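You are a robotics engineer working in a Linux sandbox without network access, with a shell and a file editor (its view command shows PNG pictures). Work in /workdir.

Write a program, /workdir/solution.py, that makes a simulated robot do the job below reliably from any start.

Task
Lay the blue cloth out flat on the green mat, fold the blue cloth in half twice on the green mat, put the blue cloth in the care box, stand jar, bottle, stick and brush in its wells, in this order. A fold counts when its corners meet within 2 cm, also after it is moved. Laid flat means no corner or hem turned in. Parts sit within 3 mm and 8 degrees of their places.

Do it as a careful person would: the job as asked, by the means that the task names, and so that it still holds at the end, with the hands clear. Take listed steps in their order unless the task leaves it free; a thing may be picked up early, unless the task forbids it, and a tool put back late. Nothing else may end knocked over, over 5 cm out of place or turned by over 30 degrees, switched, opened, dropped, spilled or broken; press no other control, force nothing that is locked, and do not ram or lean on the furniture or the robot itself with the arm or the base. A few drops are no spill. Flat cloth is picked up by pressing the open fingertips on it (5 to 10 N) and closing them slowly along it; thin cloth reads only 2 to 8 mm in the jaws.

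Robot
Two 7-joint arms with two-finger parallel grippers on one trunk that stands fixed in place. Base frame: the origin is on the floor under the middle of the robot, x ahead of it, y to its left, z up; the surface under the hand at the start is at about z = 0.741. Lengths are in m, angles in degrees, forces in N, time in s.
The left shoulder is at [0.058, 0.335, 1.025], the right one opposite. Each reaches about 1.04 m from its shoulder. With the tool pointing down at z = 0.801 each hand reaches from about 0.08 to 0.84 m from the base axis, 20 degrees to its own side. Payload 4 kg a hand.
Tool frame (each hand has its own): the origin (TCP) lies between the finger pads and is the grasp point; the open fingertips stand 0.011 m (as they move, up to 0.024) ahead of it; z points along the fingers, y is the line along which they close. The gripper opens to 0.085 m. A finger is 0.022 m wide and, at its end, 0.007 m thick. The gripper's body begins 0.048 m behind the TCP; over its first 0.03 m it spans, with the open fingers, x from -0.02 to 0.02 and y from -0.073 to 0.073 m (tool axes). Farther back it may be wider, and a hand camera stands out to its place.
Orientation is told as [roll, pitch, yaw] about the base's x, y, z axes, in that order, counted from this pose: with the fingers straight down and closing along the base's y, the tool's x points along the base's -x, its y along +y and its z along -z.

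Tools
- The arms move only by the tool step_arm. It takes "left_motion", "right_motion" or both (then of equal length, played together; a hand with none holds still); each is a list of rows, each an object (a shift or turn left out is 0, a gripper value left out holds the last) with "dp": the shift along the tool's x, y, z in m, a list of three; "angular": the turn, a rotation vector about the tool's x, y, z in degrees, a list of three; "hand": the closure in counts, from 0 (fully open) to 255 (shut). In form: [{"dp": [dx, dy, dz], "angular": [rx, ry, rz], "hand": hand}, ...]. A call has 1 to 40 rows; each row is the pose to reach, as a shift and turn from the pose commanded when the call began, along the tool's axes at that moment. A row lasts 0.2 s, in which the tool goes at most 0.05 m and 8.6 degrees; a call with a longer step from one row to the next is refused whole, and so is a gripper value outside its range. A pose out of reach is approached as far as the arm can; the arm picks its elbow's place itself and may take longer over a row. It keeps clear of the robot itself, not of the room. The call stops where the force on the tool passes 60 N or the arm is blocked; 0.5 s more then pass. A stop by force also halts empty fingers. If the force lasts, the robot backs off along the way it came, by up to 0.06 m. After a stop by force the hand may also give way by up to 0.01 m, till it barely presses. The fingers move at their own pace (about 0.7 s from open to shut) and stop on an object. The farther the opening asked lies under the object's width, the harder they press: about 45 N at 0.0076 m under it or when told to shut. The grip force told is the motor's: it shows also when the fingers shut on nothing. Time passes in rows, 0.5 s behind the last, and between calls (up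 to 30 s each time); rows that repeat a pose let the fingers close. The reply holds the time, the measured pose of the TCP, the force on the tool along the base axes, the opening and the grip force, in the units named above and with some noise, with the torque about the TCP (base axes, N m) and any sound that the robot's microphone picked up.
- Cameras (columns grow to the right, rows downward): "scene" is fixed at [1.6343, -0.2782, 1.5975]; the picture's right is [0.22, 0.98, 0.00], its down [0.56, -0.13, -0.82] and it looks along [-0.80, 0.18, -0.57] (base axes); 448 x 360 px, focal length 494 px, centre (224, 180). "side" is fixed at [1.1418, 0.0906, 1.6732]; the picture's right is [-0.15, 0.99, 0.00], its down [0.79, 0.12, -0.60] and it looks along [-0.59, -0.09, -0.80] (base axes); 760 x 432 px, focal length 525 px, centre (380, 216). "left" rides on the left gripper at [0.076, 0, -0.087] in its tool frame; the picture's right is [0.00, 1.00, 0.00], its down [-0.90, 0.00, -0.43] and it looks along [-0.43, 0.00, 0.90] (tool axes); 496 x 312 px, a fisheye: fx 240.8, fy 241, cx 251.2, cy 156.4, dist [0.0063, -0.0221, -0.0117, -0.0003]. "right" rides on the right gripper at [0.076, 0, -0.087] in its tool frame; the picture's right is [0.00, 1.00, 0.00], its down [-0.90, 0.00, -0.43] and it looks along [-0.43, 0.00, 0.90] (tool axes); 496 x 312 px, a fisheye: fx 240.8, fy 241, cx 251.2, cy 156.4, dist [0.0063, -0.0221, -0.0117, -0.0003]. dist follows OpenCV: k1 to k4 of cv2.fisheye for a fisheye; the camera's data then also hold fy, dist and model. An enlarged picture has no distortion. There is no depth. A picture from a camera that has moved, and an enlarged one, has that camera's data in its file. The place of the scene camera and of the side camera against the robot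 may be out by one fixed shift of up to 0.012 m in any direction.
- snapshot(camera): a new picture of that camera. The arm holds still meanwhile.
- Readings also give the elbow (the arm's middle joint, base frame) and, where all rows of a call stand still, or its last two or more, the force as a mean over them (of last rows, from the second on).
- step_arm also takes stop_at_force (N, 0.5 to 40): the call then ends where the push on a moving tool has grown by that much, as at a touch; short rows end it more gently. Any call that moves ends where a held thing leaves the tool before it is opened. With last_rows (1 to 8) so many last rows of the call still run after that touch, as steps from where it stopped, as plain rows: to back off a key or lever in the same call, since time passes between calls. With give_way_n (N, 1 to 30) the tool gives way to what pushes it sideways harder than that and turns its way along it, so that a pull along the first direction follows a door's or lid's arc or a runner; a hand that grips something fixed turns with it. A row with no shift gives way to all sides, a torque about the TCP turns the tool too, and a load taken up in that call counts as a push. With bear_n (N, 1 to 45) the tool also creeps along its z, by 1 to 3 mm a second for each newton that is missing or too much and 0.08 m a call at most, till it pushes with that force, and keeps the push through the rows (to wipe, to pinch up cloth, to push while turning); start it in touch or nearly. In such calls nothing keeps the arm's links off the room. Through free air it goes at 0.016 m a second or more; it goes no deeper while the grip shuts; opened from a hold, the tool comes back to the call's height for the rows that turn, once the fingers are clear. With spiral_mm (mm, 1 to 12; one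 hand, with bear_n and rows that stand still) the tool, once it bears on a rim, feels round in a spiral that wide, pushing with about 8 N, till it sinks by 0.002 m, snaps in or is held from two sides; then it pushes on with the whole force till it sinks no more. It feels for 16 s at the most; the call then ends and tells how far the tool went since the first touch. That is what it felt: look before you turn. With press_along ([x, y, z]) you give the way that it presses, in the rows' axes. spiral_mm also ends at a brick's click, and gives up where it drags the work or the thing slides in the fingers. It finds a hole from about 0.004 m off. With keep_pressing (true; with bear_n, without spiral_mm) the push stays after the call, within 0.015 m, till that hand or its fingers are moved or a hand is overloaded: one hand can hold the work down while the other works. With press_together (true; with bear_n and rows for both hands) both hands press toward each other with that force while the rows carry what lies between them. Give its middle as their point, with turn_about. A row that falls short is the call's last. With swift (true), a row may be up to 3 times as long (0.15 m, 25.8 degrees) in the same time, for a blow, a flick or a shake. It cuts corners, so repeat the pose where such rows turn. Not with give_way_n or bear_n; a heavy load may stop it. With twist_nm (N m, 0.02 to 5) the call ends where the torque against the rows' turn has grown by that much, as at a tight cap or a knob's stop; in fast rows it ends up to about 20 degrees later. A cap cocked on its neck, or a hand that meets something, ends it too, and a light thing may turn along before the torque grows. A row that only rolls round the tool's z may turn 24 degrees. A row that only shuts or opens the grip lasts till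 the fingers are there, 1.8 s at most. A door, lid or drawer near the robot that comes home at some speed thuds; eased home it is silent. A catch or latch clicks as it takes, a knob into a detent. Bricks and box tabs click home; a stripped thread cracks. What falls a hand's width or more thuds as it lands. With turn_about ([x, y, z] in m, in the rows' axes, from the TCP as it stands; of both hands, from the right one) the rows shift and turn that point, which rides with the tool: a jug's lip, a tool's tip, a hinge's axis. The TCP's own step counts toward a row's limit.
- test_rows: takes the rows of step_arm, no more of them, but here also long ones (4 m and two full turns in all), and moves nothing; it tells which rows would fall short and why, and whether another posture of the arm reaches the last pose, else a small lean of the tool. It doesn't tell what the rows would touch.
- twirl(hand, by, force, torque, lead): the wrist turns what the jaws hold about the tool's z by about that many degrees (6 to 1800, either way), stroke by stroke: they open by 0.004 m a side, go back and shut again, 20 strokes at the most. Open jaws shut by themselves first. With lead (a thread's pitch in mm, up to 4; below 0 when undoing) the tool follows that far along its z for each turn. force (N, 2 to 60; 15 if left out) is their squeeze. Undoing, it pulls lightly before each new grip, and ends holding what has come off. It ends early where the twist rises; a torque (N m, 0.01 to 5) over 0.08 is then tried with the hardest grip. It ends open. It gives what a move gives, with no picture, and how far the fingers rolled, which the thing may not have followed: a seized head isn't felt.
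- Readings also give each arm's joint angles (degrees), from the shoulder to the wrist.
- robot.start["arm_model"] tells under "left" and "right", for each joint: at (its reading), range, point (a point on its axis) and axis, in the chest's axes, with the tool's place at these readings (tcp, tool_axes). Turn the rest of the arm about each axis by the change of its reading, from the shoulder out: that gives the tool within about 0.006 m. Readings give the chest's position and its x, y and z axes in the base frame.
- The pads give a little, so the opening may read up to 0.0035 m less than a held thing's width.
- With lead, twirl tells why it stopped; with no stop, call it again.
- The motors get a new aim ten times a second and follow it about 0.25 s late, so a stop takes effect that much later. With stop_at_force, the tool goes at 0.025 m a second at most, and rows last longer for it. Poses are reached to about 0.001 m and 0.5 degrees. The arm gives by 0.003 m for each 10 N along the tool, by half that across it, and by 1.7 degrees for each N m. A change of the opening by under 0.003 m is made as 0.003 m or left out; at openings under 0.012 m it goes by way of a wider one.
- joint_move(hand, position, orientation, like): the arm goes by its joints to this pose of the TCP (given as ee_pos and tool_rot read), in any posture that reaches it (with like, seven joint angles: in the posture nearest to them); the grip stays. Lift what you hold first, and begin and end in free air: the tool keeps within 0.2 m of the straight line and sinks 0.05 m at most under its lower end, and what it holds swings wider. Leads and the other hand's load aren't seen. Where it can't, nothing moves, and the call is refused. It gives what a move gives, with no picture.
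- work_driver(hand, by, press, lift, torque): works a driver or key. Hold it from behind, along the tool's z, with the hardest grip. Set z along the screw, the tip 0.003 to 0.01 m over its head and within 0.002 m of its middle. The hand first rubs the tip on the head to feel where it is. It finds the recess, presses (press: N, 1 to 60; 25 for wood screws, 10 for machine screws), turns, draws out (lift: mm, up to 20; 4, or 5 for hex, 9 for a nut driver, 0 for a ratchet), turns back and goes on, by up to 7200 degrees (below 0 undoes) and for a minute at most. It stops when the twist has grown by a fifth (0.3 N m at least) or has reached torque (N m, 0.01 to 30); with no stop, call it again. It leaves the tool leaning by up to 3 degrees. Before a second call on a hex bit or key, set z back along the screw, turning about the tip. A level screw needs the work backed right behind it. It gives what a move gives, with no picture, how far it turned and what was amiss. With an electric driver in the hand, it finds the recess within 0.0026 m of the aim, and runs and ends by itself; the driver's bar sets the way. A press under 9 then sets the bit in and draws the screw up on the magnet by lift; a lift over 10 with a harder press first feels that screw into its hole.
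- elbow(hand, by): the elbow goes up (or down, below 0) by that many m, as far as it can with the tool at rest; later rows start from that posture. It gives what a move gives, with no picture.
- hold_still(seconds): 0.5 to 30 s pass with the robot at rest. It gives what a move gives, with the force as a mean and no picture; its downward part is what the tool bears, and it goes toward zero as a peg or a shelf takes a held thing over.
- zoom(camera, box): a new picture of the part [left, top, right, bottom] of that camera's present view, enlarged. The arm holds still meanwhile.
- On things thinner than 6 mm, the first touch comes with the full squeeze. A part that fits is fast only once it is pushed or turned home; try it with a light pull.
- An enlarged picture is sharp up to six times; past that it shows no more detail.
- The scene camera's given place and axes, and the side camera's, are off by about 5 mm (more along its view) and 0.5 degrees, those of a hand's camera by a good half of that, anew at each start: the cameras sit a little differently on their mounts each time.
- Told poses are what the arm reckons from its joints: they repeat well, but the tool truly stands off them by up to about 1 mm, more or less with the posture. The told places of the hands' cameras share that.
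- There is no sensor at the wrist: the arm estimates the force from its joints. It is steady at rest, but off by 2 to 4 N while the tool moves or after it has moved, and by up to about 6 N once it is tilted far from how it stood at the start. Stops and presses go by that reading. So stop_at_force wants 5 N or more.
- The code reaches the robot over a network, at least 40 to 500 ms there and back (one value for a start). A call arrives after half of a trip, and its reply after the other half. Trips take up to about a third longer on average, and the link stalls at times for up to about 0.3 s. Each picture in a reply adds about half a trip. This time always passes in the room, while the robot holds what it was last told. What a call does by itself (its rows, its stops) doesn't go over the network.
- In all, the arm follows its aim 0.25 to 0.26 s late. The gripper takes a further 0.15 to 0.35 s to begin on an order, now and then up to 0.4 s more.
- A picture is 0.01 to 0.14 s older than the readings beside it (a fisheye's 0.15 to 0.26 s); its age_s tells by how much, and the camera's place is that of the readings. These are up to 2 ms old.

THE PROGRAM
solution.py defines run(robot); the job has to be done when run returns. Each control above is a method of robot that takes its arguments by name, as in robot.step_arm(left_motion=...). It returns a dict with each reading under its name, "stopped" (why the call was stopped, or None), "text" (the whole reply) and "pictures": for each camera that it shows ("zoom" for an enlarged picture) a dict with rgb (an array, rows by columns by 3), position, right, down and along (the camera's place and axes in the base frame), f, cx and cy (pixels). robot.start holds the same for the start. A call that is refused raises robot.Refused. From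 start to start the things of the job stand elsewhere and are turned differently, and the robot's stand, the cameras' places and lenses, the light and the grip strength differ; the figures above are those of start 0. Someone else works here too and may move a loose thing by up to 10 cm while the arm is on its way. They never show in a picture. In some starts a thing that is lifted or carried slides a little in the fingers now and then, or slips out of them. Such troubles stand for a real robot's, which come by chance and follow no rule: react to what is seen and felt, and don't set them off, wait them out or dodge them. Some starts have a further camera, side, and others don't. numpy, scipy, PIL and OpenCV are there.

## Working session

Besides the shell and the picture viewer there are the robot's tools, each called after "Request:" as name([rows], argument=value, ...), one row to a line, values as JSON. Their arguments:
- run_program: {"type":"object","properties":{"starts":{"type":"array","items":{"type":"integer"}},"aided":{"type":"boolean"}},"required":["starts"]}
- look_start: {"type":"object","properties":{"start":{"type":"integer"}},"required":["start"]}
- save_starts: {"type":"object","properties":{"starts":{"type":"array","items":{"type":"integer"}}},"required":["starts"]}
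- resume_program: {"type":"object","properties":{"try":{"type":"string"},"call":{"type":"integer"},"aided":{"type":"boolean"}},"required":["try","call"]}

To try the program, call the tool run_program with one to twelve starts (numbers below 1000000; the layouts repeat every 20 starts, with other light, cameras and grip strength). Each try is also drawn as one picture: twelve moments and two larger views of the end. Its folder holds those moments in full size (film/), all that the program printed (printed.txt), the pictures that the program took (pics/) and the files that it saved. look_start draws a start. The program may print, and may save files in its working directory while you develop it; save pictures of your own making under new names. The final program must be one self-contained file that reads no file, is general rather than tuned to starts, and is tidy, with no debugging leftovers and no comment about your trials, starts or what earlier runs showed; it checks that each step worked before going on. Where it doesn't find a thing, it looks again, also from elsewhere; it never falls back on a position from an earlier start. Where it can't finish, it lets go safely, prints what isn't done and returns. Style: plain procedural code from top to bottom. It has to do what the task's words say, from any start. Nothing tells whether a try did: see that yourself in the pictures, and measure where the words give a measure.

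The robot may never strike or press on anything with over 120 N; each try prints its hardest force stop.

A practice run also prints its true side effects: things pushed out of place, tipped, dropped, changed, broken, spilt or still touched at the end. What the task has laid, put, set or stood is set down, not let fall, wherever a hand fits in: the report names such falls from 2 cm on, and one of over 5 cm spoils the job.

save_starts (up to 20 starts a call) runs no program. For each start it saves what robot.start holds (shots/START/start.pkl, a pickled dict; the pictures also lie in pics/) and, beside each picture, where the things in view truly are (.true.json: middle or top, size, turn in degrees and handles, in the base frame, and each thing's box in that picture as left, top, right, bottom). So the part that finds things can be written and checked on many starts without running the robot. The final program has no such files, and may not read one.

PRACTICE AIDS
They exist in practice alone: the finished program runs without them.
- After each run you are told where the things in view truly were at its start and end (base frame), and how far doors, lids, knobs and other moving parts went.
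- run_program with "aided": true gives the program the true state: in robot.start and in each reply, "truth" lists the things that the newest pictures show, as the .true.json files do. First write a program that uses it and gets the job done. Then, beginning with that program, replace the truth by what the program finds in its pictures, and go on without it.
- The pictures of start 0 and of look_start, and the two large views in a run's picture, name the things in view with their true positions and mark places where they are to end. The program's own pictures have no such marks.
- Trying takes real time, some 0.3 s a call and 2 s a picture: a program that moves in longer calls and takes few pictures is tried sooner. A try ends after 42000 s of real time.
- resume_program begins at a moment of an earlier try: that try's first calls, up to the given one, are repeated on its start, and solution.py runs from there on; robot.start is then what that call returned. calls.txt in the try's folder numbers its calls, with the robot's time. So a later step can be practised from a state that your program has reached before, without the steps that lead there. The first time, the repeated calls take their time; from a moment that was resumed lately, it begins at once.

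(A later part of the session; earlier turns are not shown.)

View /workdir/tmp/t.png

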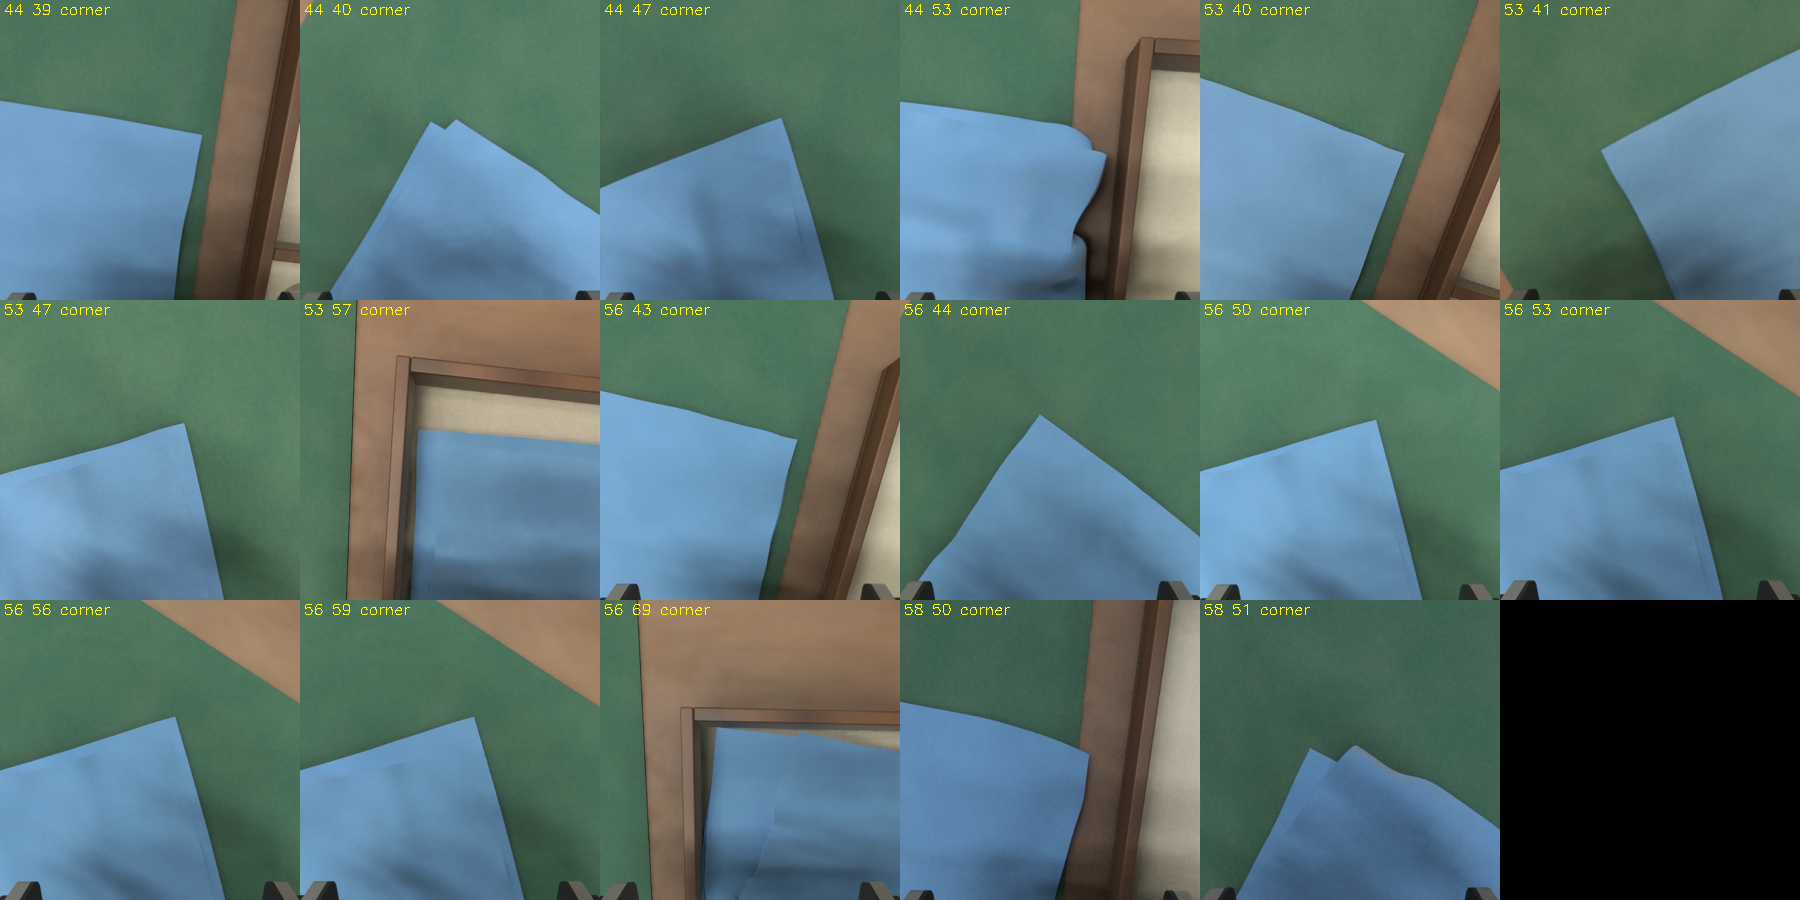

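```bash
cd /workdir; wc -l src/*.py; cat src/f_fold.py
```

```text
  391 src/a_base.py
   93 src/b_survey.py
  158 src/c_outline.py
  197 src/d_handle.py
  174 src/e_spread.py
  208 src/f_fold.py
  165 src/g_discs.py
   91 src/h_box.py
  250 src/i_things.py
   89 src/j_run.py
 1816 total

# ---------------------------------------------------------------- folding

def facing(cloth, way=0):
    """The cloth's corners as seen along this way: near right, far right, far left, near left."""
    corners = quadrangle(cloth)
    return np.roll(corners, -np.argmin(corners @ unit(way + 45)), 0)


def slip_off(way, depth):
    """Open the leaning fingers a little and draw them off the crease."""
    set_grip(HANDS, 0.022)
    move({hand: [reaching(hand, pose(hand)[:3] + [*back * way, rise], pose(hand)[3], pose(hand)[4:] * share)
                 for back, rise, share in ((depth + 0.015, 0.02, 1), (depth + 0.02, 0.08, 0.5))] for hand in HANDS}, speed=0.1)


def fold_once(cloth):
    """Lift the flat cloth by its middle line and lay it down double."""
    corners = facing(cloth)
    ends = {LEFT: corners[2:].mean(0), RIGHT: corners[:2].mean(0)}
    line = angle(ends[LEFT] - ends[RIGHT])
    if not pinch({hand: touch_pose(hand, ends[hand] - SIGN[hand] * 0.017 * unit(line),
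                                   line - 90 + 90 * SIGN[hand]) for hand in HANDS}):
        return False
    hold = grasp()
    half = np.mean([norm(corners[1] - corners[0]), norm(corners[2] - corners[3])]) / 2
    spot = on_mat([0.5, -0.15], [0.115, 0.04])
    foot, length = spot + [half / 2, 0], half - PINCH / 2
    state['cloth'] = spot
    if not (carry(hold, (hold['middle'], length + 0.03, 0)) and swing(hold, foot + [0.03, 0], length + 0.025, 90)
            and lay(hold, foot, unit(180), length, 0.015, lean=32)):
        return False
    slip_off(unit(180), 0.02)
    return True


def hem_below(hem, out, asides):
    """Where the right hand sees the cloth end on the table, on lines so far beside this point of a hem.

    None if it sees bare mat up to its fingers.
    """
    offsets = np.linspace(-0.035, 0.035, 71)
    strip = hem + offsets[:, None, None] * out + np.array(asides)[:, None] * square_to(out)
    peek('tag', 'under')
    rows = blue(plan(close_up(RIGHT, above(hem), 0.06), strip)).mean(1) > 0.7
    return hem + offsets[rows].max() * out if rows.sum() > 3 else None


def take_hems(crease, hem, line):
    """Pinch both hems of the doubled cloth with the right hand; tells whether it has them.

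    A plain pinch takes the upper layer alone. So that is first slid back a little, while the left hand pins the
    crease. The fingers then come down aslant, with only their outer edges on the bared strip of the lower layer.
    """
    out = unit(line)
    pin = {LEFT: touch_pose(LEFT, crease + 0.018 * out, line, lean=28)}
    for attempt in range(4):
        if not land({**pin, RIGHT: touch_pose(RIGHT, hem - (PAD + 0.002) * out, line)}, PINCH):
            break
        pin, start, back = {}, pose(RIGHT), 0.0135 + 0.002 * attempt
        bear({LEFT: [pose(LEFT)] * 5, RIGHT: [shifted(start, *(-share * back * out)) for share in (0.3, 0.7, 1, 1, 1)]},
             None, 5)
        go(RIGHT, raised(RIGHT, pose(RIGHT), 0.02), reaching(RIGHT, above(hem - 0.015 * out, 0.05), line, -15 * out),
           speed=0.1, settle=2)
        seen = hem_below(hem, out, [-0.027, -0.022, 0.022, 0.027])
        if seen is None:
            break
        hem, followed = seen, (hem - seen) @ out
        peek('say', 'followed', followed)
        if followed > back - 0.008:
            continue
        if not land({RIGHT: touch_pose(RIGHT, hem - (PAD - 0.001) * out, line, lean=-20)}, PINCH):
            break
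        peek('heel', above(hem), 0.05, RIGHT)
        gather([RIGHT])
        low = pose(RIGHT)
        go(RIGHT, shifted(low, *(-0.002 * out), 0.025), speed=0.1, settle=2)
        seen = hem_below(hem, out, [-0.006, 0, 0.006])
        peek('say', 'under', low[4:], seen is None or (seen - hem) @ out, reading(RIGHT, 'grip_width'))
        go(RIGHT, shifted(low, 0, 0, 0.002), speed=0.1)
        if holding(RIGHT) and (seen is None or (hem - seen) @ out > 0.016):
            return True
        press([RIGHT], 5)
        knead(np.linspace(0.013, PINCH + 0.01, 7), {RIGHT: np.zeros((7, 2))}, 5)
    return False


def lift_double(cloth):
    """Take the doubled cloth by the middle of its hems and of its crease; gives the hold, or None."""
    corners = facing(cloth)
    crease, hem = corners[[0, 3]].mean(0), corners[1:3].mean(0)
    line = angle(corners[2] - corners[1] + corners[3] - corners[0]) - 90
    if not take_hems(crease, hem, line):
        return None
    press([LEFT])
    gather([LEFT])
    lift([LEFT], 0.02)
    for inset in (0.015, 0.022):
        if not holding(LEFT):
            pinch({LEFT: touch_pose(LEFT, crease + inset * unit(line), line, lean=25)})
    peek('say', 'double', reading(LEFT, 'grip_width'), reading(RIGHT, 'grip_width'))
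    return grasp(keep_lean=True) if held(HANDS) else None


def fold_twice(cloth):
    """Lift the doubled cloth by both ends of its short middle line and lay it down in four layers."""
    corners = facing(cloth)
    hold = lift_double(cloth)
    if hold is None:
        return False
    half = np.mean([norm(corners[2] - corners[1]), norm(corners[3] - corners[0])]) / 2
    spot, way, drag = on_mat([0.6, 0], [0.045, 0.04]), unit(225), 0.045
    foot, length = spot - (half / 2 + drag) * way, half - PINCH / 2
    state['cloth'] = spot
    if not (carry(hold, (hold['middle'], length + 0.035, 0), speed=0.1)
            and swing(hold, foot - 0.02 * way, length + 0.02, 135)):
        return False
    peek('say', 'level', hang_truth(hold))
    if not lay(hold, foot, way, length, 0.018, lean=32, drag=drag):
        return False
    slip_off(way, 0.04)
    return True


def inner_hem(pic, corner, side, inward):
    """Distance and slope, against one side of a corner, of the innermost hem that shows as a dark line."""
    depths, runs = np.arange(-0.006, 0.056, 0.0005), np.arange(0.02, 0.07, 0.001)
    slopes, dark = np.linspace(-0.24, 0.24, 17), []
    for slope in slopes:
        strip = plan(pic, corner + depths[:, None, None] * inward + runs[:, None] * (side + slope * inward))
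        shade = ndimage.gaussian_filter(np.log(strip[..., 2] + 10), (1.5, 3))
        groove = np.minimum(np.roll(shade, 6, 0), np.roll(shade, -6, 0)) - shade
        on_cloth = ndimage.minimum_filter1d(blue(strip), 15, axis=0, mode='constant')
        dark.append(np.clip(groove * on_cloth, -0.02, 0.02).mean(1))
    best = np.max(dark, 0)
    found = np.nonzero((best > 0.006 + 0.1 * depths) & (best == ndimage.maximum_filter1d(best, 13)))[0]
    return (depths[found[-1]], slopes[np.argmax(dark, 0)[found[-1]]]) if len(found) else (0, 0)


def top_corner(corners, k):
    """Look at an open corner of the folded cloth; gives the top layer's corner and the way from it to the lower ones."""
    sides = np.array([along(corners[j] - corners[k]) for j in (k - 1, k + 1)])
    target = above(corners[k] + 0.025 * sides.sum(0))
    hand = nearer_hand(target)
    travel({hand: look_pose(hand, target, 0.2), other_than(hand): rest_pose(other_than(hand))}, settle=1)
    peek('tag', 'corner')
    pic = close_up(hand, target, 0.08)
    (a, m), (b, n) = inner_hem(pic, corners[k], *sides), inner_hem(pic, corners[k], *sides[::-1])
    gap = -np.linalg.solve([[-m, 1], [1, -n]], [a, b]) @ sides
    return corners[k] - gap, gap


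def square_up(cloth, times, way):
    """Slide the top layer till its corners lie on the others; gives the cloth then and how far they are off."""
    for attempt in range(4):
        corners = facing(cloth, way)
        top, gap = max((top_corner(corners, k) for k in ((1, 2) if times == 1 else (1,))), key=lambda seen: norm(seen[1]))
        peek('say', 'top', gap, cloth_truth(), corner_truth(way))
        if norm(gap) < 0.014 + 0.002 * attempt or attempt == 3:
            break
        place = well_inside(cloth, top + 0.032 * along(cloth['middle'] - top), 0.02)
        hand = nearer_hand(place)
        travel({other_than(hand): rest_pose(other_than(hand))})
        if not slide(hand, place, gap - 0.004 * along(gap), 0.02, 4):
            break
        cloth = look_at_cloth(radius=0.21 if times == 1 else 0.16)
    return cloth, norm(gap)


def tow(start, heading, goal, way, trail):
    """Places and headings of a hand that tows a thing, trailing by so much, round a smooth bend to the goal."""
    first, last = start - trail * heading, goal - trail * way
    pull = 0.4 * norm(last - first)
    t = np.linspace(0, 1, 12)[:, None]
    a, b = first + pull * heading, last - pull * way
    track = (1 - t) ** 3 * first + 3 * t * (1 - t) * ((1 - t) * a + t * b) + t ** 3 * last
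    tangents = (1 - t) ** 2 * (a - first) + 2 * t * (1 - t) * (b - a) + t ** 2 * (last - b)
    return track + trail * tangents / norm(tangents)[:, None], angle(tangents.T)


def stow_cloth(cloth, attempt):
    """Take the folded cloth by the middle of its last crease and draw it over the box's side into its compartment."""
    corners = facing(cloth, 45)
    crease = corners[[0, 3]].mean(0)
    inward = along(corners[1:3].mean(0) - crease)
    if not nip(RIGHT, crease, inward, angle(inward) - 90, 7 + 3 * (attempt % 3)):
        return False
    middle, out = compartment()
    way = -square_to(out)
    places, headings = tow(pose(RIGHT)[:2], -inward, middle - 0.135 * way, way, 0.09)
    heights = np.interp(np.linspace(0, 1, len(places)), [0, 0.2, 0.6, 1], [0.008, 0.04, 0.045, 0.08])
    go(RIGHT, *[reaching(RIGHT, above(place, height), heading + 90)
                for place, height, heading in zip(places, heights, headings)], speed=0.07, spin=25)
    peek('tow', above(pose(RIGHT)), 0.18)
    if not holding(RIGHT):
        return False
    raise_elbows([RIGHT])
    note_wells(snapshot(RIGHT), middle - 0.14 * out, 0.2)
    middle, out = compartment()
    way = -square_to(out)
    profile = ((-0.11, 0.08), (-0.04, 0.08), (0.025, 0.05), (0.056, 0.02), (0.064, BOX_FLOOR + 0.005))
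    go(RIGHT, *[reaching(RIGHT, above(middle + ahead * way, height), angle(out)) for ahead, height in profile], speed=0.06)
    peek('towed', above(middle), 0.15)
    widths = np.r_[np.linspace(0.013, 0.024, 3), 0.024, 0.024]
    step({RIGHT: [shifted(pose(RIGHT), *(0.3 * w * way)) for w in np.r_[0, widths[:-1]]]}, {RIGHT: widths})
    lift([RIGHT], 0.08)
    state['cloth'] = middle
    return True
```

```bash
cd /workdir; cat src/h_box.py src/j_run.py
```

```text
# ---------------------------------------------------------------- the box

def look_round(hint, attempt):
    """Picture of a part of the table, and its middle: first the one round the hint, then others, then all askew."""
    patches = [state['mat'] + [ahead, aside] for ahead in (-0.06, 0.2) for aside in (-0.33, 0, 0.33)]
    patch = sorted(patches, key=lambda place: norm(place - hint))[attempt % len(patches)]
    hand, other = HANDS if patch[1] > state['mat'][1] - 0.1 else HANDS[::-1]
    heading = bearing(hand, patch) + SIGN[hand] * 50 * (attempt // len(patches))
    travel({hand: look_pose(hand, above(patch), 0.42, heading), other: rest_pose(other)}, {hand: FULL}, settle=1)
    return close_up(hand, above(patch), 0.27), patch


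def note_wells(pic, centre, half):
    """Take down where the picture shows the wells, if it shows their whole row."""
    wells = {name: find_well(pic, name, centre, half) for name in WELLS}
    if any(place is None for place in wells.values()):
        return False
    gaps = np.diff(list(wells.values()), axis=0)
    if np.abs(norm(gaps) - 0.05).max() > 0.015 or norm(gaps.sum(0)) < 0.99 * norm(gaps).sum():
        return False
    state['wells'] = wells
    return True


def compartment():
    """The middle of the cloth's compartment, and the direction in which it lies from the wells."""
    first, last = state['wells']['jar'], state['wells']['brush']
    row = along(first - last)
    return (first + last) / 2 + 0.006 * row - 0.14 * square_to(row), -square_to(row)


def ground(place):
    """Height of what a thing would rest on at this place: the table, the wells' block or the stowed cloth."""
    middle, out = compartment()
    ahead, aside = (place - middle) @ out, (place - middle) @ square_to(out)
    if abs(aside) > 0.107 or not -0.18 < ahead < 0.107:
        return 0.0
    return WELL_TOP if ahead < -0.103 else BOX_FLOOR + 0.008


def refine_mount(views):
    """Correct the right camera's mount and the table's height till the wells of all these views coincide."""
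    seen = []
    for pic in views:
        for k, (name, place) in enumerate(state['wells'].items()):
            place = find_well(pic, name, place, 0.03)
            if place is not None:
                place = centred(pic, place, WELLS[name], WELL_TOP)
                seen.append((pic, k, WELLS[name], rim_rays(pic, place, WELLS[name], WELL_TOP)))
    if len(seen) < 9:
        return False
    spread = np.r_[[0.002] * 3, [0.004] * 3, 0.002, 0.0003]

    def misfit(x):
        parts = [x[:8] / spread]
        for pic, k, radius, rays in seen:
            rays = Rotation.from_rotvec(pic['axes'] @ x[3:6]).apply(rays)
            points = fall_on(pic['position'] + pic['axes'] @ x[:3], rays, state['table'] + WELL_TOP + x[6])
            parts.append(0.4 * np.arcsinh((norm(points - x[8 + 2 * k:10 + 2 * k]) - radius - x[7]) / 0.0002))
        return np.concatenate(parts)

    x = least_squares(misfit, np.r_[np.zeros(8), np.ravel(list(state['wells'].values()))], x_scale=0.001).x
    peek('say', 'refined', len(seen), x[:8], float(np.median(np.abs(misfit(x)))), x[8:] - np.tile(state['mat'], 4))
    state['mount'][RIGHT] = state['mount'][RIGHT] + x[:6]
    state['table'] += x[6]
    state['wells'] = dict(zip(WELLS, x[8:].reshape(-1, 2)))
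    return True


def survey_box():
    """Find the box and look at its wells from three sides."""
    for attempt in range(12):
        if note_wells(*look_round(state['mat'] - [0, 0.3], attempt), 0.25):
            middle, views = state['wells']['bottle'], []
            for heading in (90, 10, -70):
                travel({RIGHT: reaching(RIGHT, above(middle, 0.085), heading)}, grip={RIGHT: FULL}, settle=2, height=0.085)
                views.append(close_up(RIGHT, above(middle, WELL_TOP), 0.3))
            if any(note_wells(pic, middle, 0.2) for pic in views) and refine_mount(views):
                return
    raise Trouble('the box was not found')


def check_box():
    """Look whether the wells are still where they were, and survey the box anew if not."""
    known = state['wells']
    if note_wells(*look_round(known['bottle'], 0), 0.25) and all(
            norm(state['wells'][name] - known[name]) < 0.008 for name in WELLS):
        state['wells'] = known
    else:
        survey_box()

# ---------------------------------------------------------------- the job

def folded(cloth, times, tolerance=0.02):
    """Whether the outline is that of the cloth folded so many times."""
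    if times == 0:
        return lies_flat(cloth, 0.021)
    corners = facing(cloth)
    sides = norm(corners - np.roll(corners, 1, 0)) - HEM / 2 * np.array([2, 1, 2, 1] if times == 1 else [1] * 4)
    return np.abs(sides).max() < tolerance and missing(cloth).max() < tolerance - 0.004


def lies_stowed(cloth):
    """Whether the folded cloth lies within the walls of its compartment."""
    middle, out = compartment()
    return folded(cloth, 2) and np.abs((cloth['outline'] - middle) @ np.array([out, square_to(out)]).T).max() < 0.106


def fetch_back(cloth):
    """Pinch up a cloth that lies badly in or on the box and bring it back to the mat."""
    for attempt in range(3):
        middle, out = compartment()
        if cloth['outline'][:, 1].min() > middle[1] + 0.11:
            return
        place = well_inside(cloth, middle if ground(cloth['middle']) else cloth['middle'], 0.03 + 0.01 * attempt)
        q = touch_pose(RIGHT, place, angle(out))
        if q is not None and pinch({RIGHT: shifted(q, 0, 0, ground(place))}):
            go(RIGHT, reaching(RIGHT, above(place, 0.36), angle(out)), speed=0.1)
        let_go()
        cloth = look_at_cloth()


def put_cloth_away():
    """Lay the cloth flat, fold it twice and stow it; begin again where a step has spoilt it."""
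    cloth, folds, attempt = spread_cloth(), 0, 0
    while attempt < 8:
        if folds == 0:
            fold_once(cloth)
        elif folds == 1:
            fold_twice(cloth)
        else:
            stow_cloth(cloth, attempt)
        let_go()
        cloth = look_at_cloth(radius=(0.21, 0.15, 0.16)[folds])
        peek('cloth', cloth); peek('quarter', above(state['cloth']), 0.14); peek('say', 'FOLDS', folds, cloth_truth())
        times, gap, attempt = min(folds + 1, 2), 0, attempt + 1
        if folded(cloth, times, 0.04):
            boxed = ground(cloth['middle']) > 0
            cloth, gap = square_up(cloth, times, 0 if times == 1 else angle(compartment()[1]) + 90 if boxed else 45)
        if folds == 2 and gap < 0.022 and lies_stowed(cloth):
            return
        if folds < 2 and gap < 0.022 and folded(cloth, times):
            folds, attempt = times, 0
        elif gap >= 0.022 or not folded(cloth, folds) or np.abs(cloth['outline'] - state['mat']).max() > state['mat size']:
            fetch_back(cloth)
            cloth, folds, attempt = spread_cloth(), 0, 0
    raise Trouble('the cloth could not be folded and stowed')


def withdraw():
    """Set down what the hands hold and take them clear of the work."""
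    for hand in HANDS:
        if any(has(hand, name) for name in THINGS) and reading(hand, 'grip_force') > 5:
            go(hand, shifted(pose(hand), 0, 0, state['table'] - pose(hand)[2]), speed=0.025, stop_at_force=6)
            set_grip([hand], reading(hand, 'grip_width') + 0.012)
            lift([hand], 0.08)
    let_go()
    travel({hand: rest_pose(hand) for hand in HANDS}, grip={hand: FULL for hand in HANDS})


def run(robot):
    begin(robot)
    to_do = ['blue cloth', *THINGS]
    try:
        survey_mat()
        survey_box()
        find_cloth()
        put_cloth_away()
        to_do.remove('blue cloth')
        check_box()
        for name in THINGS:
            stand_in_well(name)
            to_do.remove(name)
    except (Trouble, robot.Refused) as trouble:
        print(f'Stopped: {trouble}. Not in the box: {", ".join(to_do)}.')
    try:
        withdraw()
    except robot.Refused as refusal:
        print(f'The hands could not be taken clear: {refusal}')
```

```bash
cd /workdir; cat src/d_handle.py src/e_spread.py
```

```text
# ---------------------------------------------------------------- handling the cloth

PAD = 0.011             # half the width of a finger
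PINCH = 0.04            # opening from which flat cloth is gathered


def touch_pose(hand, place, heading, width=PINCH, lean=0):
    """Pose with both open fingertips on the table round the place; None where no lean along the heading reaches it.

    A lean that is asked for points the fingers away from the shoulder.
    """
    outward = 1 if abs(wrap(heading - bearing(hand, place))) < 90 else -1
    for extra in sorted(range(-25, 46), key=abs):
        slope = outward * (lean + extra)
        q = make_pose(hand, above(place, PAD * abs(np.sin(np.radians(slope)))), heading, slope * unit(heading))
        q = backed(q, tips_ahead(width) - TIP)
        if within_reach(hand, q):
            return q
    return None


def corner_pose(hand, cloth, corner, heading=None):
    """Pose nearest to a corner in which both fingertips come down on the cloth."""
    heading = bearing(hand, corner) if heading is None else heading
    rough = touch_pose(hand, corner, heading)
    heel = 0 if rough is None else np.clip(rough[4:] @ unit(heading) / 8, -1, 1) * 0.004
    pads = [(s * 0.007 - heel) * unit(heading) + t * (PINCH / 2 + 0.012) * unit(heading + 90)
            for s in (-1, 1) for t in (-1, 1)]
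    places = grid(corner, 0.09, 0.002).reshape(-1, 2)
    shortfall = np.maximum(0.006 - inside(cloth, places[:, None] + pads).min(1), 0)
    return touch_pose(hand, places[np.argmin(norm(places - corner) + 30 * shortfall)], heading)


def well_inside(cloth, place, depth):
    """The nearest place that lies so far inside the cloth's outline."""
    places = grid(place, 0.06, 0.002).reshape(-1, 2)
    return places[np.argmin(norm(places - place) + 30 * np.maximum(depth - inside(cloth, places), 0))]


def bear(paths, widths, force, **options):
    """Follow the paths while pressing on the table."""
    if len(paths) == 1:
        options['press_along'] = (-tool(next(iter(paths)))[1][2]).tolist()
    reply = step(paths, widths, bear_n=force, **options)
    peek(reply)


def press(hands, force=8, **options):
    bear({hand: [pose(hand)] * 3 for hand in hands}, None, force, **options)


def land(poses, width):
    """Bring the fingertips down at this opening and press them on the cloth; tells whether they got there."""
    if any(q is None for q in poses.values()):
        return False
    grip, hovers = {hand: width for hand in poses}, {hand: raised(hand, q, 0.045) for hand, q in poses.items()}
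    nearer = min(poses, key=lambda hand: poses[hand][0])
    if np.ptp([q[0] for q in poses.values()]) > max(0.1, 1.5 * np.ptp([q[1] for q in poses.values()])):
        other = other_than(nearer)
        aside = reaching(other, above(poses[other][:2] + [0, 0.25 * SIGN[other]], 0.2), poses[other][3])
        travel({nearer: hovers[nearer], other: aside}, grip=grip)
    if not travel(hovers, grip=grip):
        return False
    raise_elbows(poses)
    close = {hand: [backed(q, 0.006) if len(poses) > 1 else shifted(q, 0, 0, 0.006)] for hand, q in poses.items()}
    if not move(close, speed=0.1, grip=grip):
        return False
    press(poses)
    return True


def slide(hand, place, shift, width, force):
    """Press the fingertips on the cloth and slide them by so much; tells whether they got there."""
    q = touch_pose(hand, place, bearing(hand, place), width)
    if q is None or not land({hand: shifted(q, 0, 0, ground(place))}, width):
        return False
    shares = np.r_[np.linspace(0, 1, int(norm(shift) / 0.008) + 4)[1:], 1, 1]
    bear({hand: [shifted(pose(hand), *(share * shift)) for share in shares]}, None, force)
    lift([hand], 0.06)
    return True


def knead(widths, shifts, force=8):
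    """Work the pressing fingers through these openings while each hand slides through its list of shifts."""
    jog = 0.0008 * (np.arange(40) % 2)                  # rows that only work the grip would be slow
    paths = {hand: [shifted(shifted(pose(hand), *shift), tiny) for shift, tiny in zip(way, jog)]
             for hand, way in shifts.items()}
    bear(paths, widths if isinstance(widths, dict) else {hand: widths for hand in shifts}, force)


def gather(hands, width=PINCH, sweep=(0, 0)):
    """Close the pressing fingers slowly, so that the cloth rises between them, while the pose changes by the sweep."""
    widths = np.r_[np.linspace(width, 0.013, int(width / 0.0075))[1:], 0, 0, 0]
    way = np.outer(1 - np.r_[width, widths[:-1]] / width, sweep)
    knead(widths, {hand: way for hand in hands})
    if max(reading(hand, 'grip_width') for hand in hands) > 0.012:
        knead([0.013, 0, 0], {hand: np.zeros((3, 2)) for hand in hands})


def held(hands):
    return all(holding(hand) for hand in hands)


def pinch(poses, width=PINCH):
    """Pinch up the uppermost layer at these poses; tells whether every hand has it."""
    if not land(poses, width):
        return False
    gather(poses, width)
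    lift(poses, 0.02)
    peek('say', 'pinch', *[(hand[0], reading(hand, 'grip_width'), reading(hand, 'grip_force')) for hand in poses])
    return held(poses)


def nip(hand, edge, inward, heading, dip):
    """Pin the cloth inside its edge with one finger and sweep all layers up against it with the other.

    The hand dips the sweeping finger, which would else ride over the edge.
    """
    depth, width = 0.024, 0.034
    q = touch_pose(hand, edge + (depth - width / 2) * inward, heading, width)
    if q is None or not land({hand: shifted(q, 0, 0, 0, 0, *(dip * inward))}, width):
        return False
    gather([hand], width, sweep=np.r_[(width / 2 - 0.001) * inward, 0, 0, 6 * inward])
    peek('say', 'nip', reading(hand, 'grip_width'))
    return holding(hand)


def let_go():
    """Set down whatever a hand holds of the cloth, and lift both hands clear."""
    full = [hand for hand in HANDS if reading(hand, 'grip_width') < 0.012]
    low = [hand for hand in HANDS if hand in full or pose(hand)[2] < state['table'] + 0.06]
    laden = [hand for hand in full if holding(hand)]
    if len(laden) == 1 and pose(laden[0])[2] > state['table'] + 0.1:
        hand, other = laden[0], other_than(laden[0])
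        travel({other: rest_pose(other)}, grip={other: FULL})
        go(hand, *[reaching(hand, above(state['mat'] + [0, SIGN[hand] * aside], height), pose(hand)[3])
                   for aside, height in ((-0.1, 0.3), (0.12, 0.05))], speed=0.15)
        low = full = laden
    if full:
        move({hand: [reaching(hand, above(pose(hand), 0.012), pose(hand)[3], pose(hand)[4:])] for hand in full},
             speed=0.12)
        set_grip(full, 0.03)
    if low:
        lift(low, 0.07)


def grasp(keep_lean=False):
    """How the hands stand on the line from the right to the left one: middle, direction and each hand's seat."""
    tips = np.array([pose(hand)[:2] for hand in HANDS])
    line = 90 + wrap(angle(tips[0] - tips[1]) - 90)
    seats = {hand: [(tip - tips.mean(0)) @ unit(line), pose(hand)[3] - line, keep_lean * pose(hand)[4:] @ unit(line)]
             for hand, tip in zip(HANDS, tips)}
    return {'middle': tips.mean(0), 'line': line, 'seats': seats}


def carry(hold, *stations, speed=0.13, settle=0):
    """Move the holding hands as one through stations of middle, height and lean; tells whether they still hold."""
    ways = {hand: [reaching(hand, above(middle + offset * unit(hold['line']), height), hold['line'] + heading,
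                            own * unit(hold['line']) + lean) for middle, height, lean in stations]
            for hand, (offset, heading, own) in hold['seats'].items()}
    hold['middle'] = stations[-1][0]
    move(ways, speed=speed, spin=30, settle=settle)
    return held(ways)


def swing(hold, middle, height, line):
    """Carry the hanging cloth to a place, turning it on the way; tells whether the hands still hold."""
    count = int(abs(line - hold['line']) / 12) + 1
    rise = pose(next(iter(hold['seats'])))[2] - state['table']
    course = np.linspace([*hold['middle'], rise, hold['line']], [*middle, height, line], count + 1)[1:]
    ways = {hand: [reaching(hand, above(at[:2] + offset * unit(at[3]), at[2]), at[3] + heading, own * unit(at[3]))
                   for at in course] for hand, (offset, heading, own) in hold['seats'].items()}
    hold.update(middle=np.array(middle), line=line)
    move(ways, speed=0.14, spin=30, settle=2)
    return held(ways)


def tauten(hold, span):
    """Draw the hands apart till the cloth between them is just taut, to this span at the most."""
    line = unit(hold['line'])
    slack = span - (pose(LEFT) - pose(RIGHT))[:2] @ line
    if slack > 0.003:
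        taut = not go(LEFT, shifted(pose(LEFT), *(slack * line)), speed=0.05, stop_at_force=5)
        half = (pose(LEFT) - pose(RIGHT))[:2] @ line / 2 - 0.004 * taut
        hold['middle'] = (pose(LEFT) + pose(RIGHT))[:2] / 2
        for hand in HANDS:
            hold['seats'][hand][0] = SIGN[hand] * half
    peek('say', 'taut', slack, 2 * hold['seats'][LEFT][0], reading(LEFT, 'contact_force'), reading(LEFT, 'grip_width'), reading(RIGHT, 'grip_width'))
    return held(HANDS)


def lay(hold, foot, way, length, end, lean=0, drag=0.008):
    """Let the hanging cloth's lower edge touch at the foot, lay the rest down along the way and drag it on a little."""
    profile = [(0.1 * length + 0.6 * drag, length - 0.018, 0), (0.6 * length + 0.7 * drag, 0.55 * length, 0.5),
               (length + 0.7 * drag - 0.025, max(end, 0.035), 1), (length + drag, end, 1)]
    return carry(hold, *[(foot + way * s, z, -way * lean * share) for s, z, share in profile], speed=0.11)

# ---------------------------------------------------------------- laying the cloth flat

FLAP = 0.056            # the cloth is hung from a ridge so far inside a hem


def on_mat(wish, room):
    """The place nearest to the wished one that lies within so much of the mat's middle."""
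    return np.clip(wish, state['mat'] - room, state['mat'] + room)


def edge_pose(hand, cloth, place, outward):
    """Pose that pinches on the line from this place along outward, as near to the cloth's edge as it can."""
    places = place + np.outer(np.arange(0.04, -0.08, -0.002), outward)
    pads = [s * 0.007 * outward + t * (PINCH / 2 + 0.006) * square_to(outward) for s in (-1, 1) for t in (-1, 1)]
    fits = inside(cloth, places[:, None] + pads).min(1) > 0.009
    return touch_pose(hand, places[np.argmax(fits)], angle(outward)) if fits.any() else None


def hem_grip(cloth, hem):
    """Poses that pinch the cloth at both ends of a hem, the way the hem faces once it runs from right to left, and
    whether the pinches raise one ridge along it; None where the hands cannot take it."""
    near = hem[0, 1] > hem[-1, 1]
    ends = dict(zip(HANDS, hem[[0, -1] if near else [-1, 0]]))
    line = along(ends[LEFT] - ends[RIGHT])
    if abs(angle(line) - 90) > 72 or norm(hem[0] - hem[-1]) > HEM + 0.045:
        return None
    inward = square_to(along(hem[-1] - hem[0]))
    poses = {hand: edge_pose(hand, cloth, end + FLAP * inward, SIGN[hand] * line) for hand, end in ends.items()}
    neat = apart(poses) and norm(hem[0] - hem[-1]) > HEM - 0.07 and all(norm(q[4:]) < 16 for q in poses.values())
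    if not neat:
        poses = {hand: corner_pose(hand, cloth, end) for hand, end in ends.items()}
    return (poses, unit(180 * near), neat) if apart(poses) else None


def haul_corner(cloth, rank):
    """A corner of the heap, counted from the one nearest to the mat's middle."""
    corners = [(0, corner) for corner in cloth['outline'][sharpest(turning(cloth['outline'], 5), 45)]]
    corners += [(0.04, end) for _, hem in hems(cloth)[:1] for end in hem[[0, -1]]] or [(0, cloth['outline'][0])]
    return sorted(corners, key=lambda corner: corner[0] + norm(corner[1] - state['mat']))[rank % len(corners)][1]


def haul(cloth, corner, attempt):
    """Press the fingertips on a corner, or pinch it, and drag the cloth by it along a diagonal of the mat."""
    spot = on_mat([0.5, 0], 0.02)
    start = well_inside(cloth, corner, 0.018 + 0.008 * (attempt % 3 == 1))
    diagonal = np.where(spot > start, 1, -1) / np.sqrt(2)
    goal = spot + 0.205 * diagonal
    bend = goal - 0.65 * norm(goal - start) * unit(angle(diagonal) + 0.3 * wrap(angle(diagonal) - angle(goal - start)))
    t = np.linspace(0, 1, int(norm(goal - start) / 0.016) + 3)[:, None]
    track = (1 - t) ** 2 * start + 2 * t * (1 - t) * bend + t ** 2 * goal
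    hand = min(HANDS, key=lambda hand: norm(track - shoulder(hand)[:2]).max())
    travel({other_than(hand): rest_pose(other_than(hand))})
    if attempt % 3 == 2 and pinch({hand: corner_pose(hand, cloth, corner)}):
        go(hand, *[reaching(hand, above(place, 0.015), bearing(hand, place)) for place in track[3:]], speed=0.1)
    elif attempt % 3 < 2 and land({hand: touch_pose(hand, start, bearing(hand, start), 0)}, 0):
        first, last = pose(hand), reaching(hand, above(goal), bearing(hand, goal))
        bear({hand: [np.r_[place, first[2], first[3:] + share * (last - first)[3:]]
                     for place, share in zip(track, t)][-40:]}, None, 6)
    state['cloth'] = spot


def tug(cloth, hem):
    """Where much is turned under close behind one end of the hem, drag that end outward; tells whether it did."""
    corners, outward = quadrangle(cloth), -square_to(along(hem[-1] - hem[0]))
    k = np.argmin(norm(corners - hem[0]))
    behind = norm(corners[[k - 1, k - 2]] - corners[[k, k - 3]])
    if behind.min() > 0.165 or np.ptp(behind) < 0.05:
        return False
    place = well_inside(cloth, hem[-np.argmin(behind)], 0.022)
    hand = LEFT if place[1] > cloth['middle'][1] else RIGHT
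    travel({other_than(hand): rest_pose(other_than(hand))})
    peek('say', 'tug', behind)
    return slide(hand, place, 0.06 * outward, 0.015, 6)


def shake_out(poses, way, neat):
    """Hang the cloth from both ends of a hem and lay it down on the mat, with that hem last."""
    if not pinch(poses):
        return False
    hold, spot = grasp(keep_lean=neat), on_mat([0.5, 0], 0.02)
    depth = FLAP if neat else 0.038
    length, foot = HEM - depth - 0.007, spot - way * (HEM / 2 + 0.018)
    state['cloth'] = spot
    if not (swing(hold, [np.clip(hold['middle'][0], spot[0] - 0.05, spot[0] + 0.1), spot[1]], 0.2, 90)
            and tauten(hold, HEM - (0.028 if neat else 0.04))
            and carry(hold, (spot - 0.08 * way, length + 0.045, 0), (foot - 0.06 * way, length + 0.025, 0), settle=3)
            and lay(hold, foot, way, length, depth, drag=0)):
        return False
    end, back = hold['middle'], (depth - 0.02) * way
    carry(hold, (end - 0.15 * back, 0.6 * depth, 0), (end - back, 0.012, 0), speed=0.06)
    return True


def spread_fingers(pleats, out):
    """Press the open fingers astride each pleat (its middle, width and slack) and part them; the inner ones stay."""
    width = max(width for _, width, _ in pleats.values())
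    heading = {hand: angle(out) + (90 if square_to(out)[1] * SIGN[hand] > 0 else -90) for hand in pleats}
    poses = {hand: touch_pose(hand, place, heading[hand], width, lean=6 * (len(pleats) - 1))
             for hand, (place, _, _) in pleats.items()}
    if len(poses) == 1:
        travel({hand: rest_pose(hand) for hand in HANDS if hand not in poses})
    if not ((len(poses) == 1 or apart(poses)) and land(poses, width)):
        return False
    widths = {hand: np.interp(range(12), [0, 8], [width, min(width + slack + 0.008, FULL)])
              for hand, (_, _, slack) in pleats.items()}
    opened = {hand: np.r_[width, widths[hand][:-1]] for hand in poses}
    knead(widths, {hand: np.c_[np.outer(gaps - width, out) / 2, tips_ahead(gaps) - tips_ahead(width)]
                   for hand, gaps in opened.items()}, 6)
    lift(poses, 0.05)
    return True


def smooth(cloth, tolerance, way):
    """Open what is left of the pleat behind the hem that faces this way, for as long as that helps."""
    before = np.inf
    for _ in range(7):
        short, ends = threads(cloth)
        half = np.s_[:9] if abs((ends[4, 0] - ends[4, 1]) @ way) > abs((ends[13, 0] - ends[13, 1]) @ way) else np.s_[9:]
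        short, tips = short[half], np.array([pair[np.argmax(pair @ way)] for pair in ends[half]])
        if tips[0, 1] < tips[-1, 1]:
            short, tips = short[::-1], tips[::-1]
        peek('say', 'threads', np.round(short * 1000))
        if short.max() < tolerance or short.mean() > before - 0.002 or cloth['area'] < 0.6 * HEM ** 2:
            break
        before, line = short.mean(), along(tips[0] - tips[-1])
        out = square_to(line) * np.sign(square_to(line) @ way)
        tips[[0, -1]] += np.outer([-0.02, 0.02], line)
        first = int(np.argmax(short))
        second = max((k for k in range(9) if abs(k - first) > 3), key=lambda k: short[k])
        chosen = (2, 6) if short[[2, 6]].min() > tolerance else sorted((first, second)) if short[second] > 0.01 else [first]
        pleats = {}
        for hand, k in zip(HANDS if len(chosen) == 2 or tips[first, 1] > 0 else [RIGHT], chosen):
            inner = pleat_on(cloth, tips[k], out) + 0.004
            outer = max(inner - 0.03 - short[k] / 3, 0.014)
            inner = max(inner, outer + 0.035)
            pleats[hand] = tips[k] - (inner + outer) / 2 * out, inner - outer, short[k]
        peek('say', 'stretch', chosen, [np.round([(tips[k] - p[0]) @ out, p[1]], 3).tolist() for k, p in zip(chosen, pleats.values())])
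        if not spread_fingers(pleats, out):
            break
        cloth = look_at_cloth()
        peek('cloth', cloth)
    return cloth


def spread_cloth():
    """Hang the cloth from its best hem, lay it down and smooth it, till it lies flat on the mat."""
    misses, hauls, tugs, last = 0, 0, 0, None
    for attempt in range(30):
        if state['now']['time'] > PATIENCE:
            break
        cloth = look_at_cloth()
        peek('cloth', cloth)
        tolerance = min(0.014 + 0.001 * attempt, 0.021)
        if last is not None and last[1]:
            cloth = smooth(cloth, tolerance, last[0])
        if lies_flat(cloth, tolerance):
            return cloth
        ranked = sorted(hems(cloth)[:8], key=lambda hem: 8 * damage(cloth, hem[1]) - hem[0])
        grips = [(*grip, hem) for _, hem in ranked for grip in [hem_grip(cloth, hem)] if grip]
        grips.sort(key=lambda grip: last is not None and grip[1] @ last[0] > 0)
        if grips and misses % 4 < 3 and norm(cloth['middle'] - state['mat']) < 0.15 and (hauls > 2 or cloth['area'] > 0.4 * HEM ** 2):
            poses, way, neat, hem = grips[misses // 4 % len(grips)]
            if tugs < hauls and last is None and tug(cloth, hem):
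                tugs = hauls
                continue
            peek('say', 'hem', poses[LEFT][:2], poses[RIGHT][:2], way[0], 'neat', neat, misses)
            misses, last = (0, (way, neat)) if shake_out(poses, way, neat) else (misses + 1, None)
        else:
            peek('say', 'haul')
            haul(cloth, haul_corner(cloth, hauls // 3), hauls)
            misses, hauls, last = misses + (misses % 4 == 3), hauls + 1, None
        let_go()
    raise Trouble('the cloth could not be laid flat')
```

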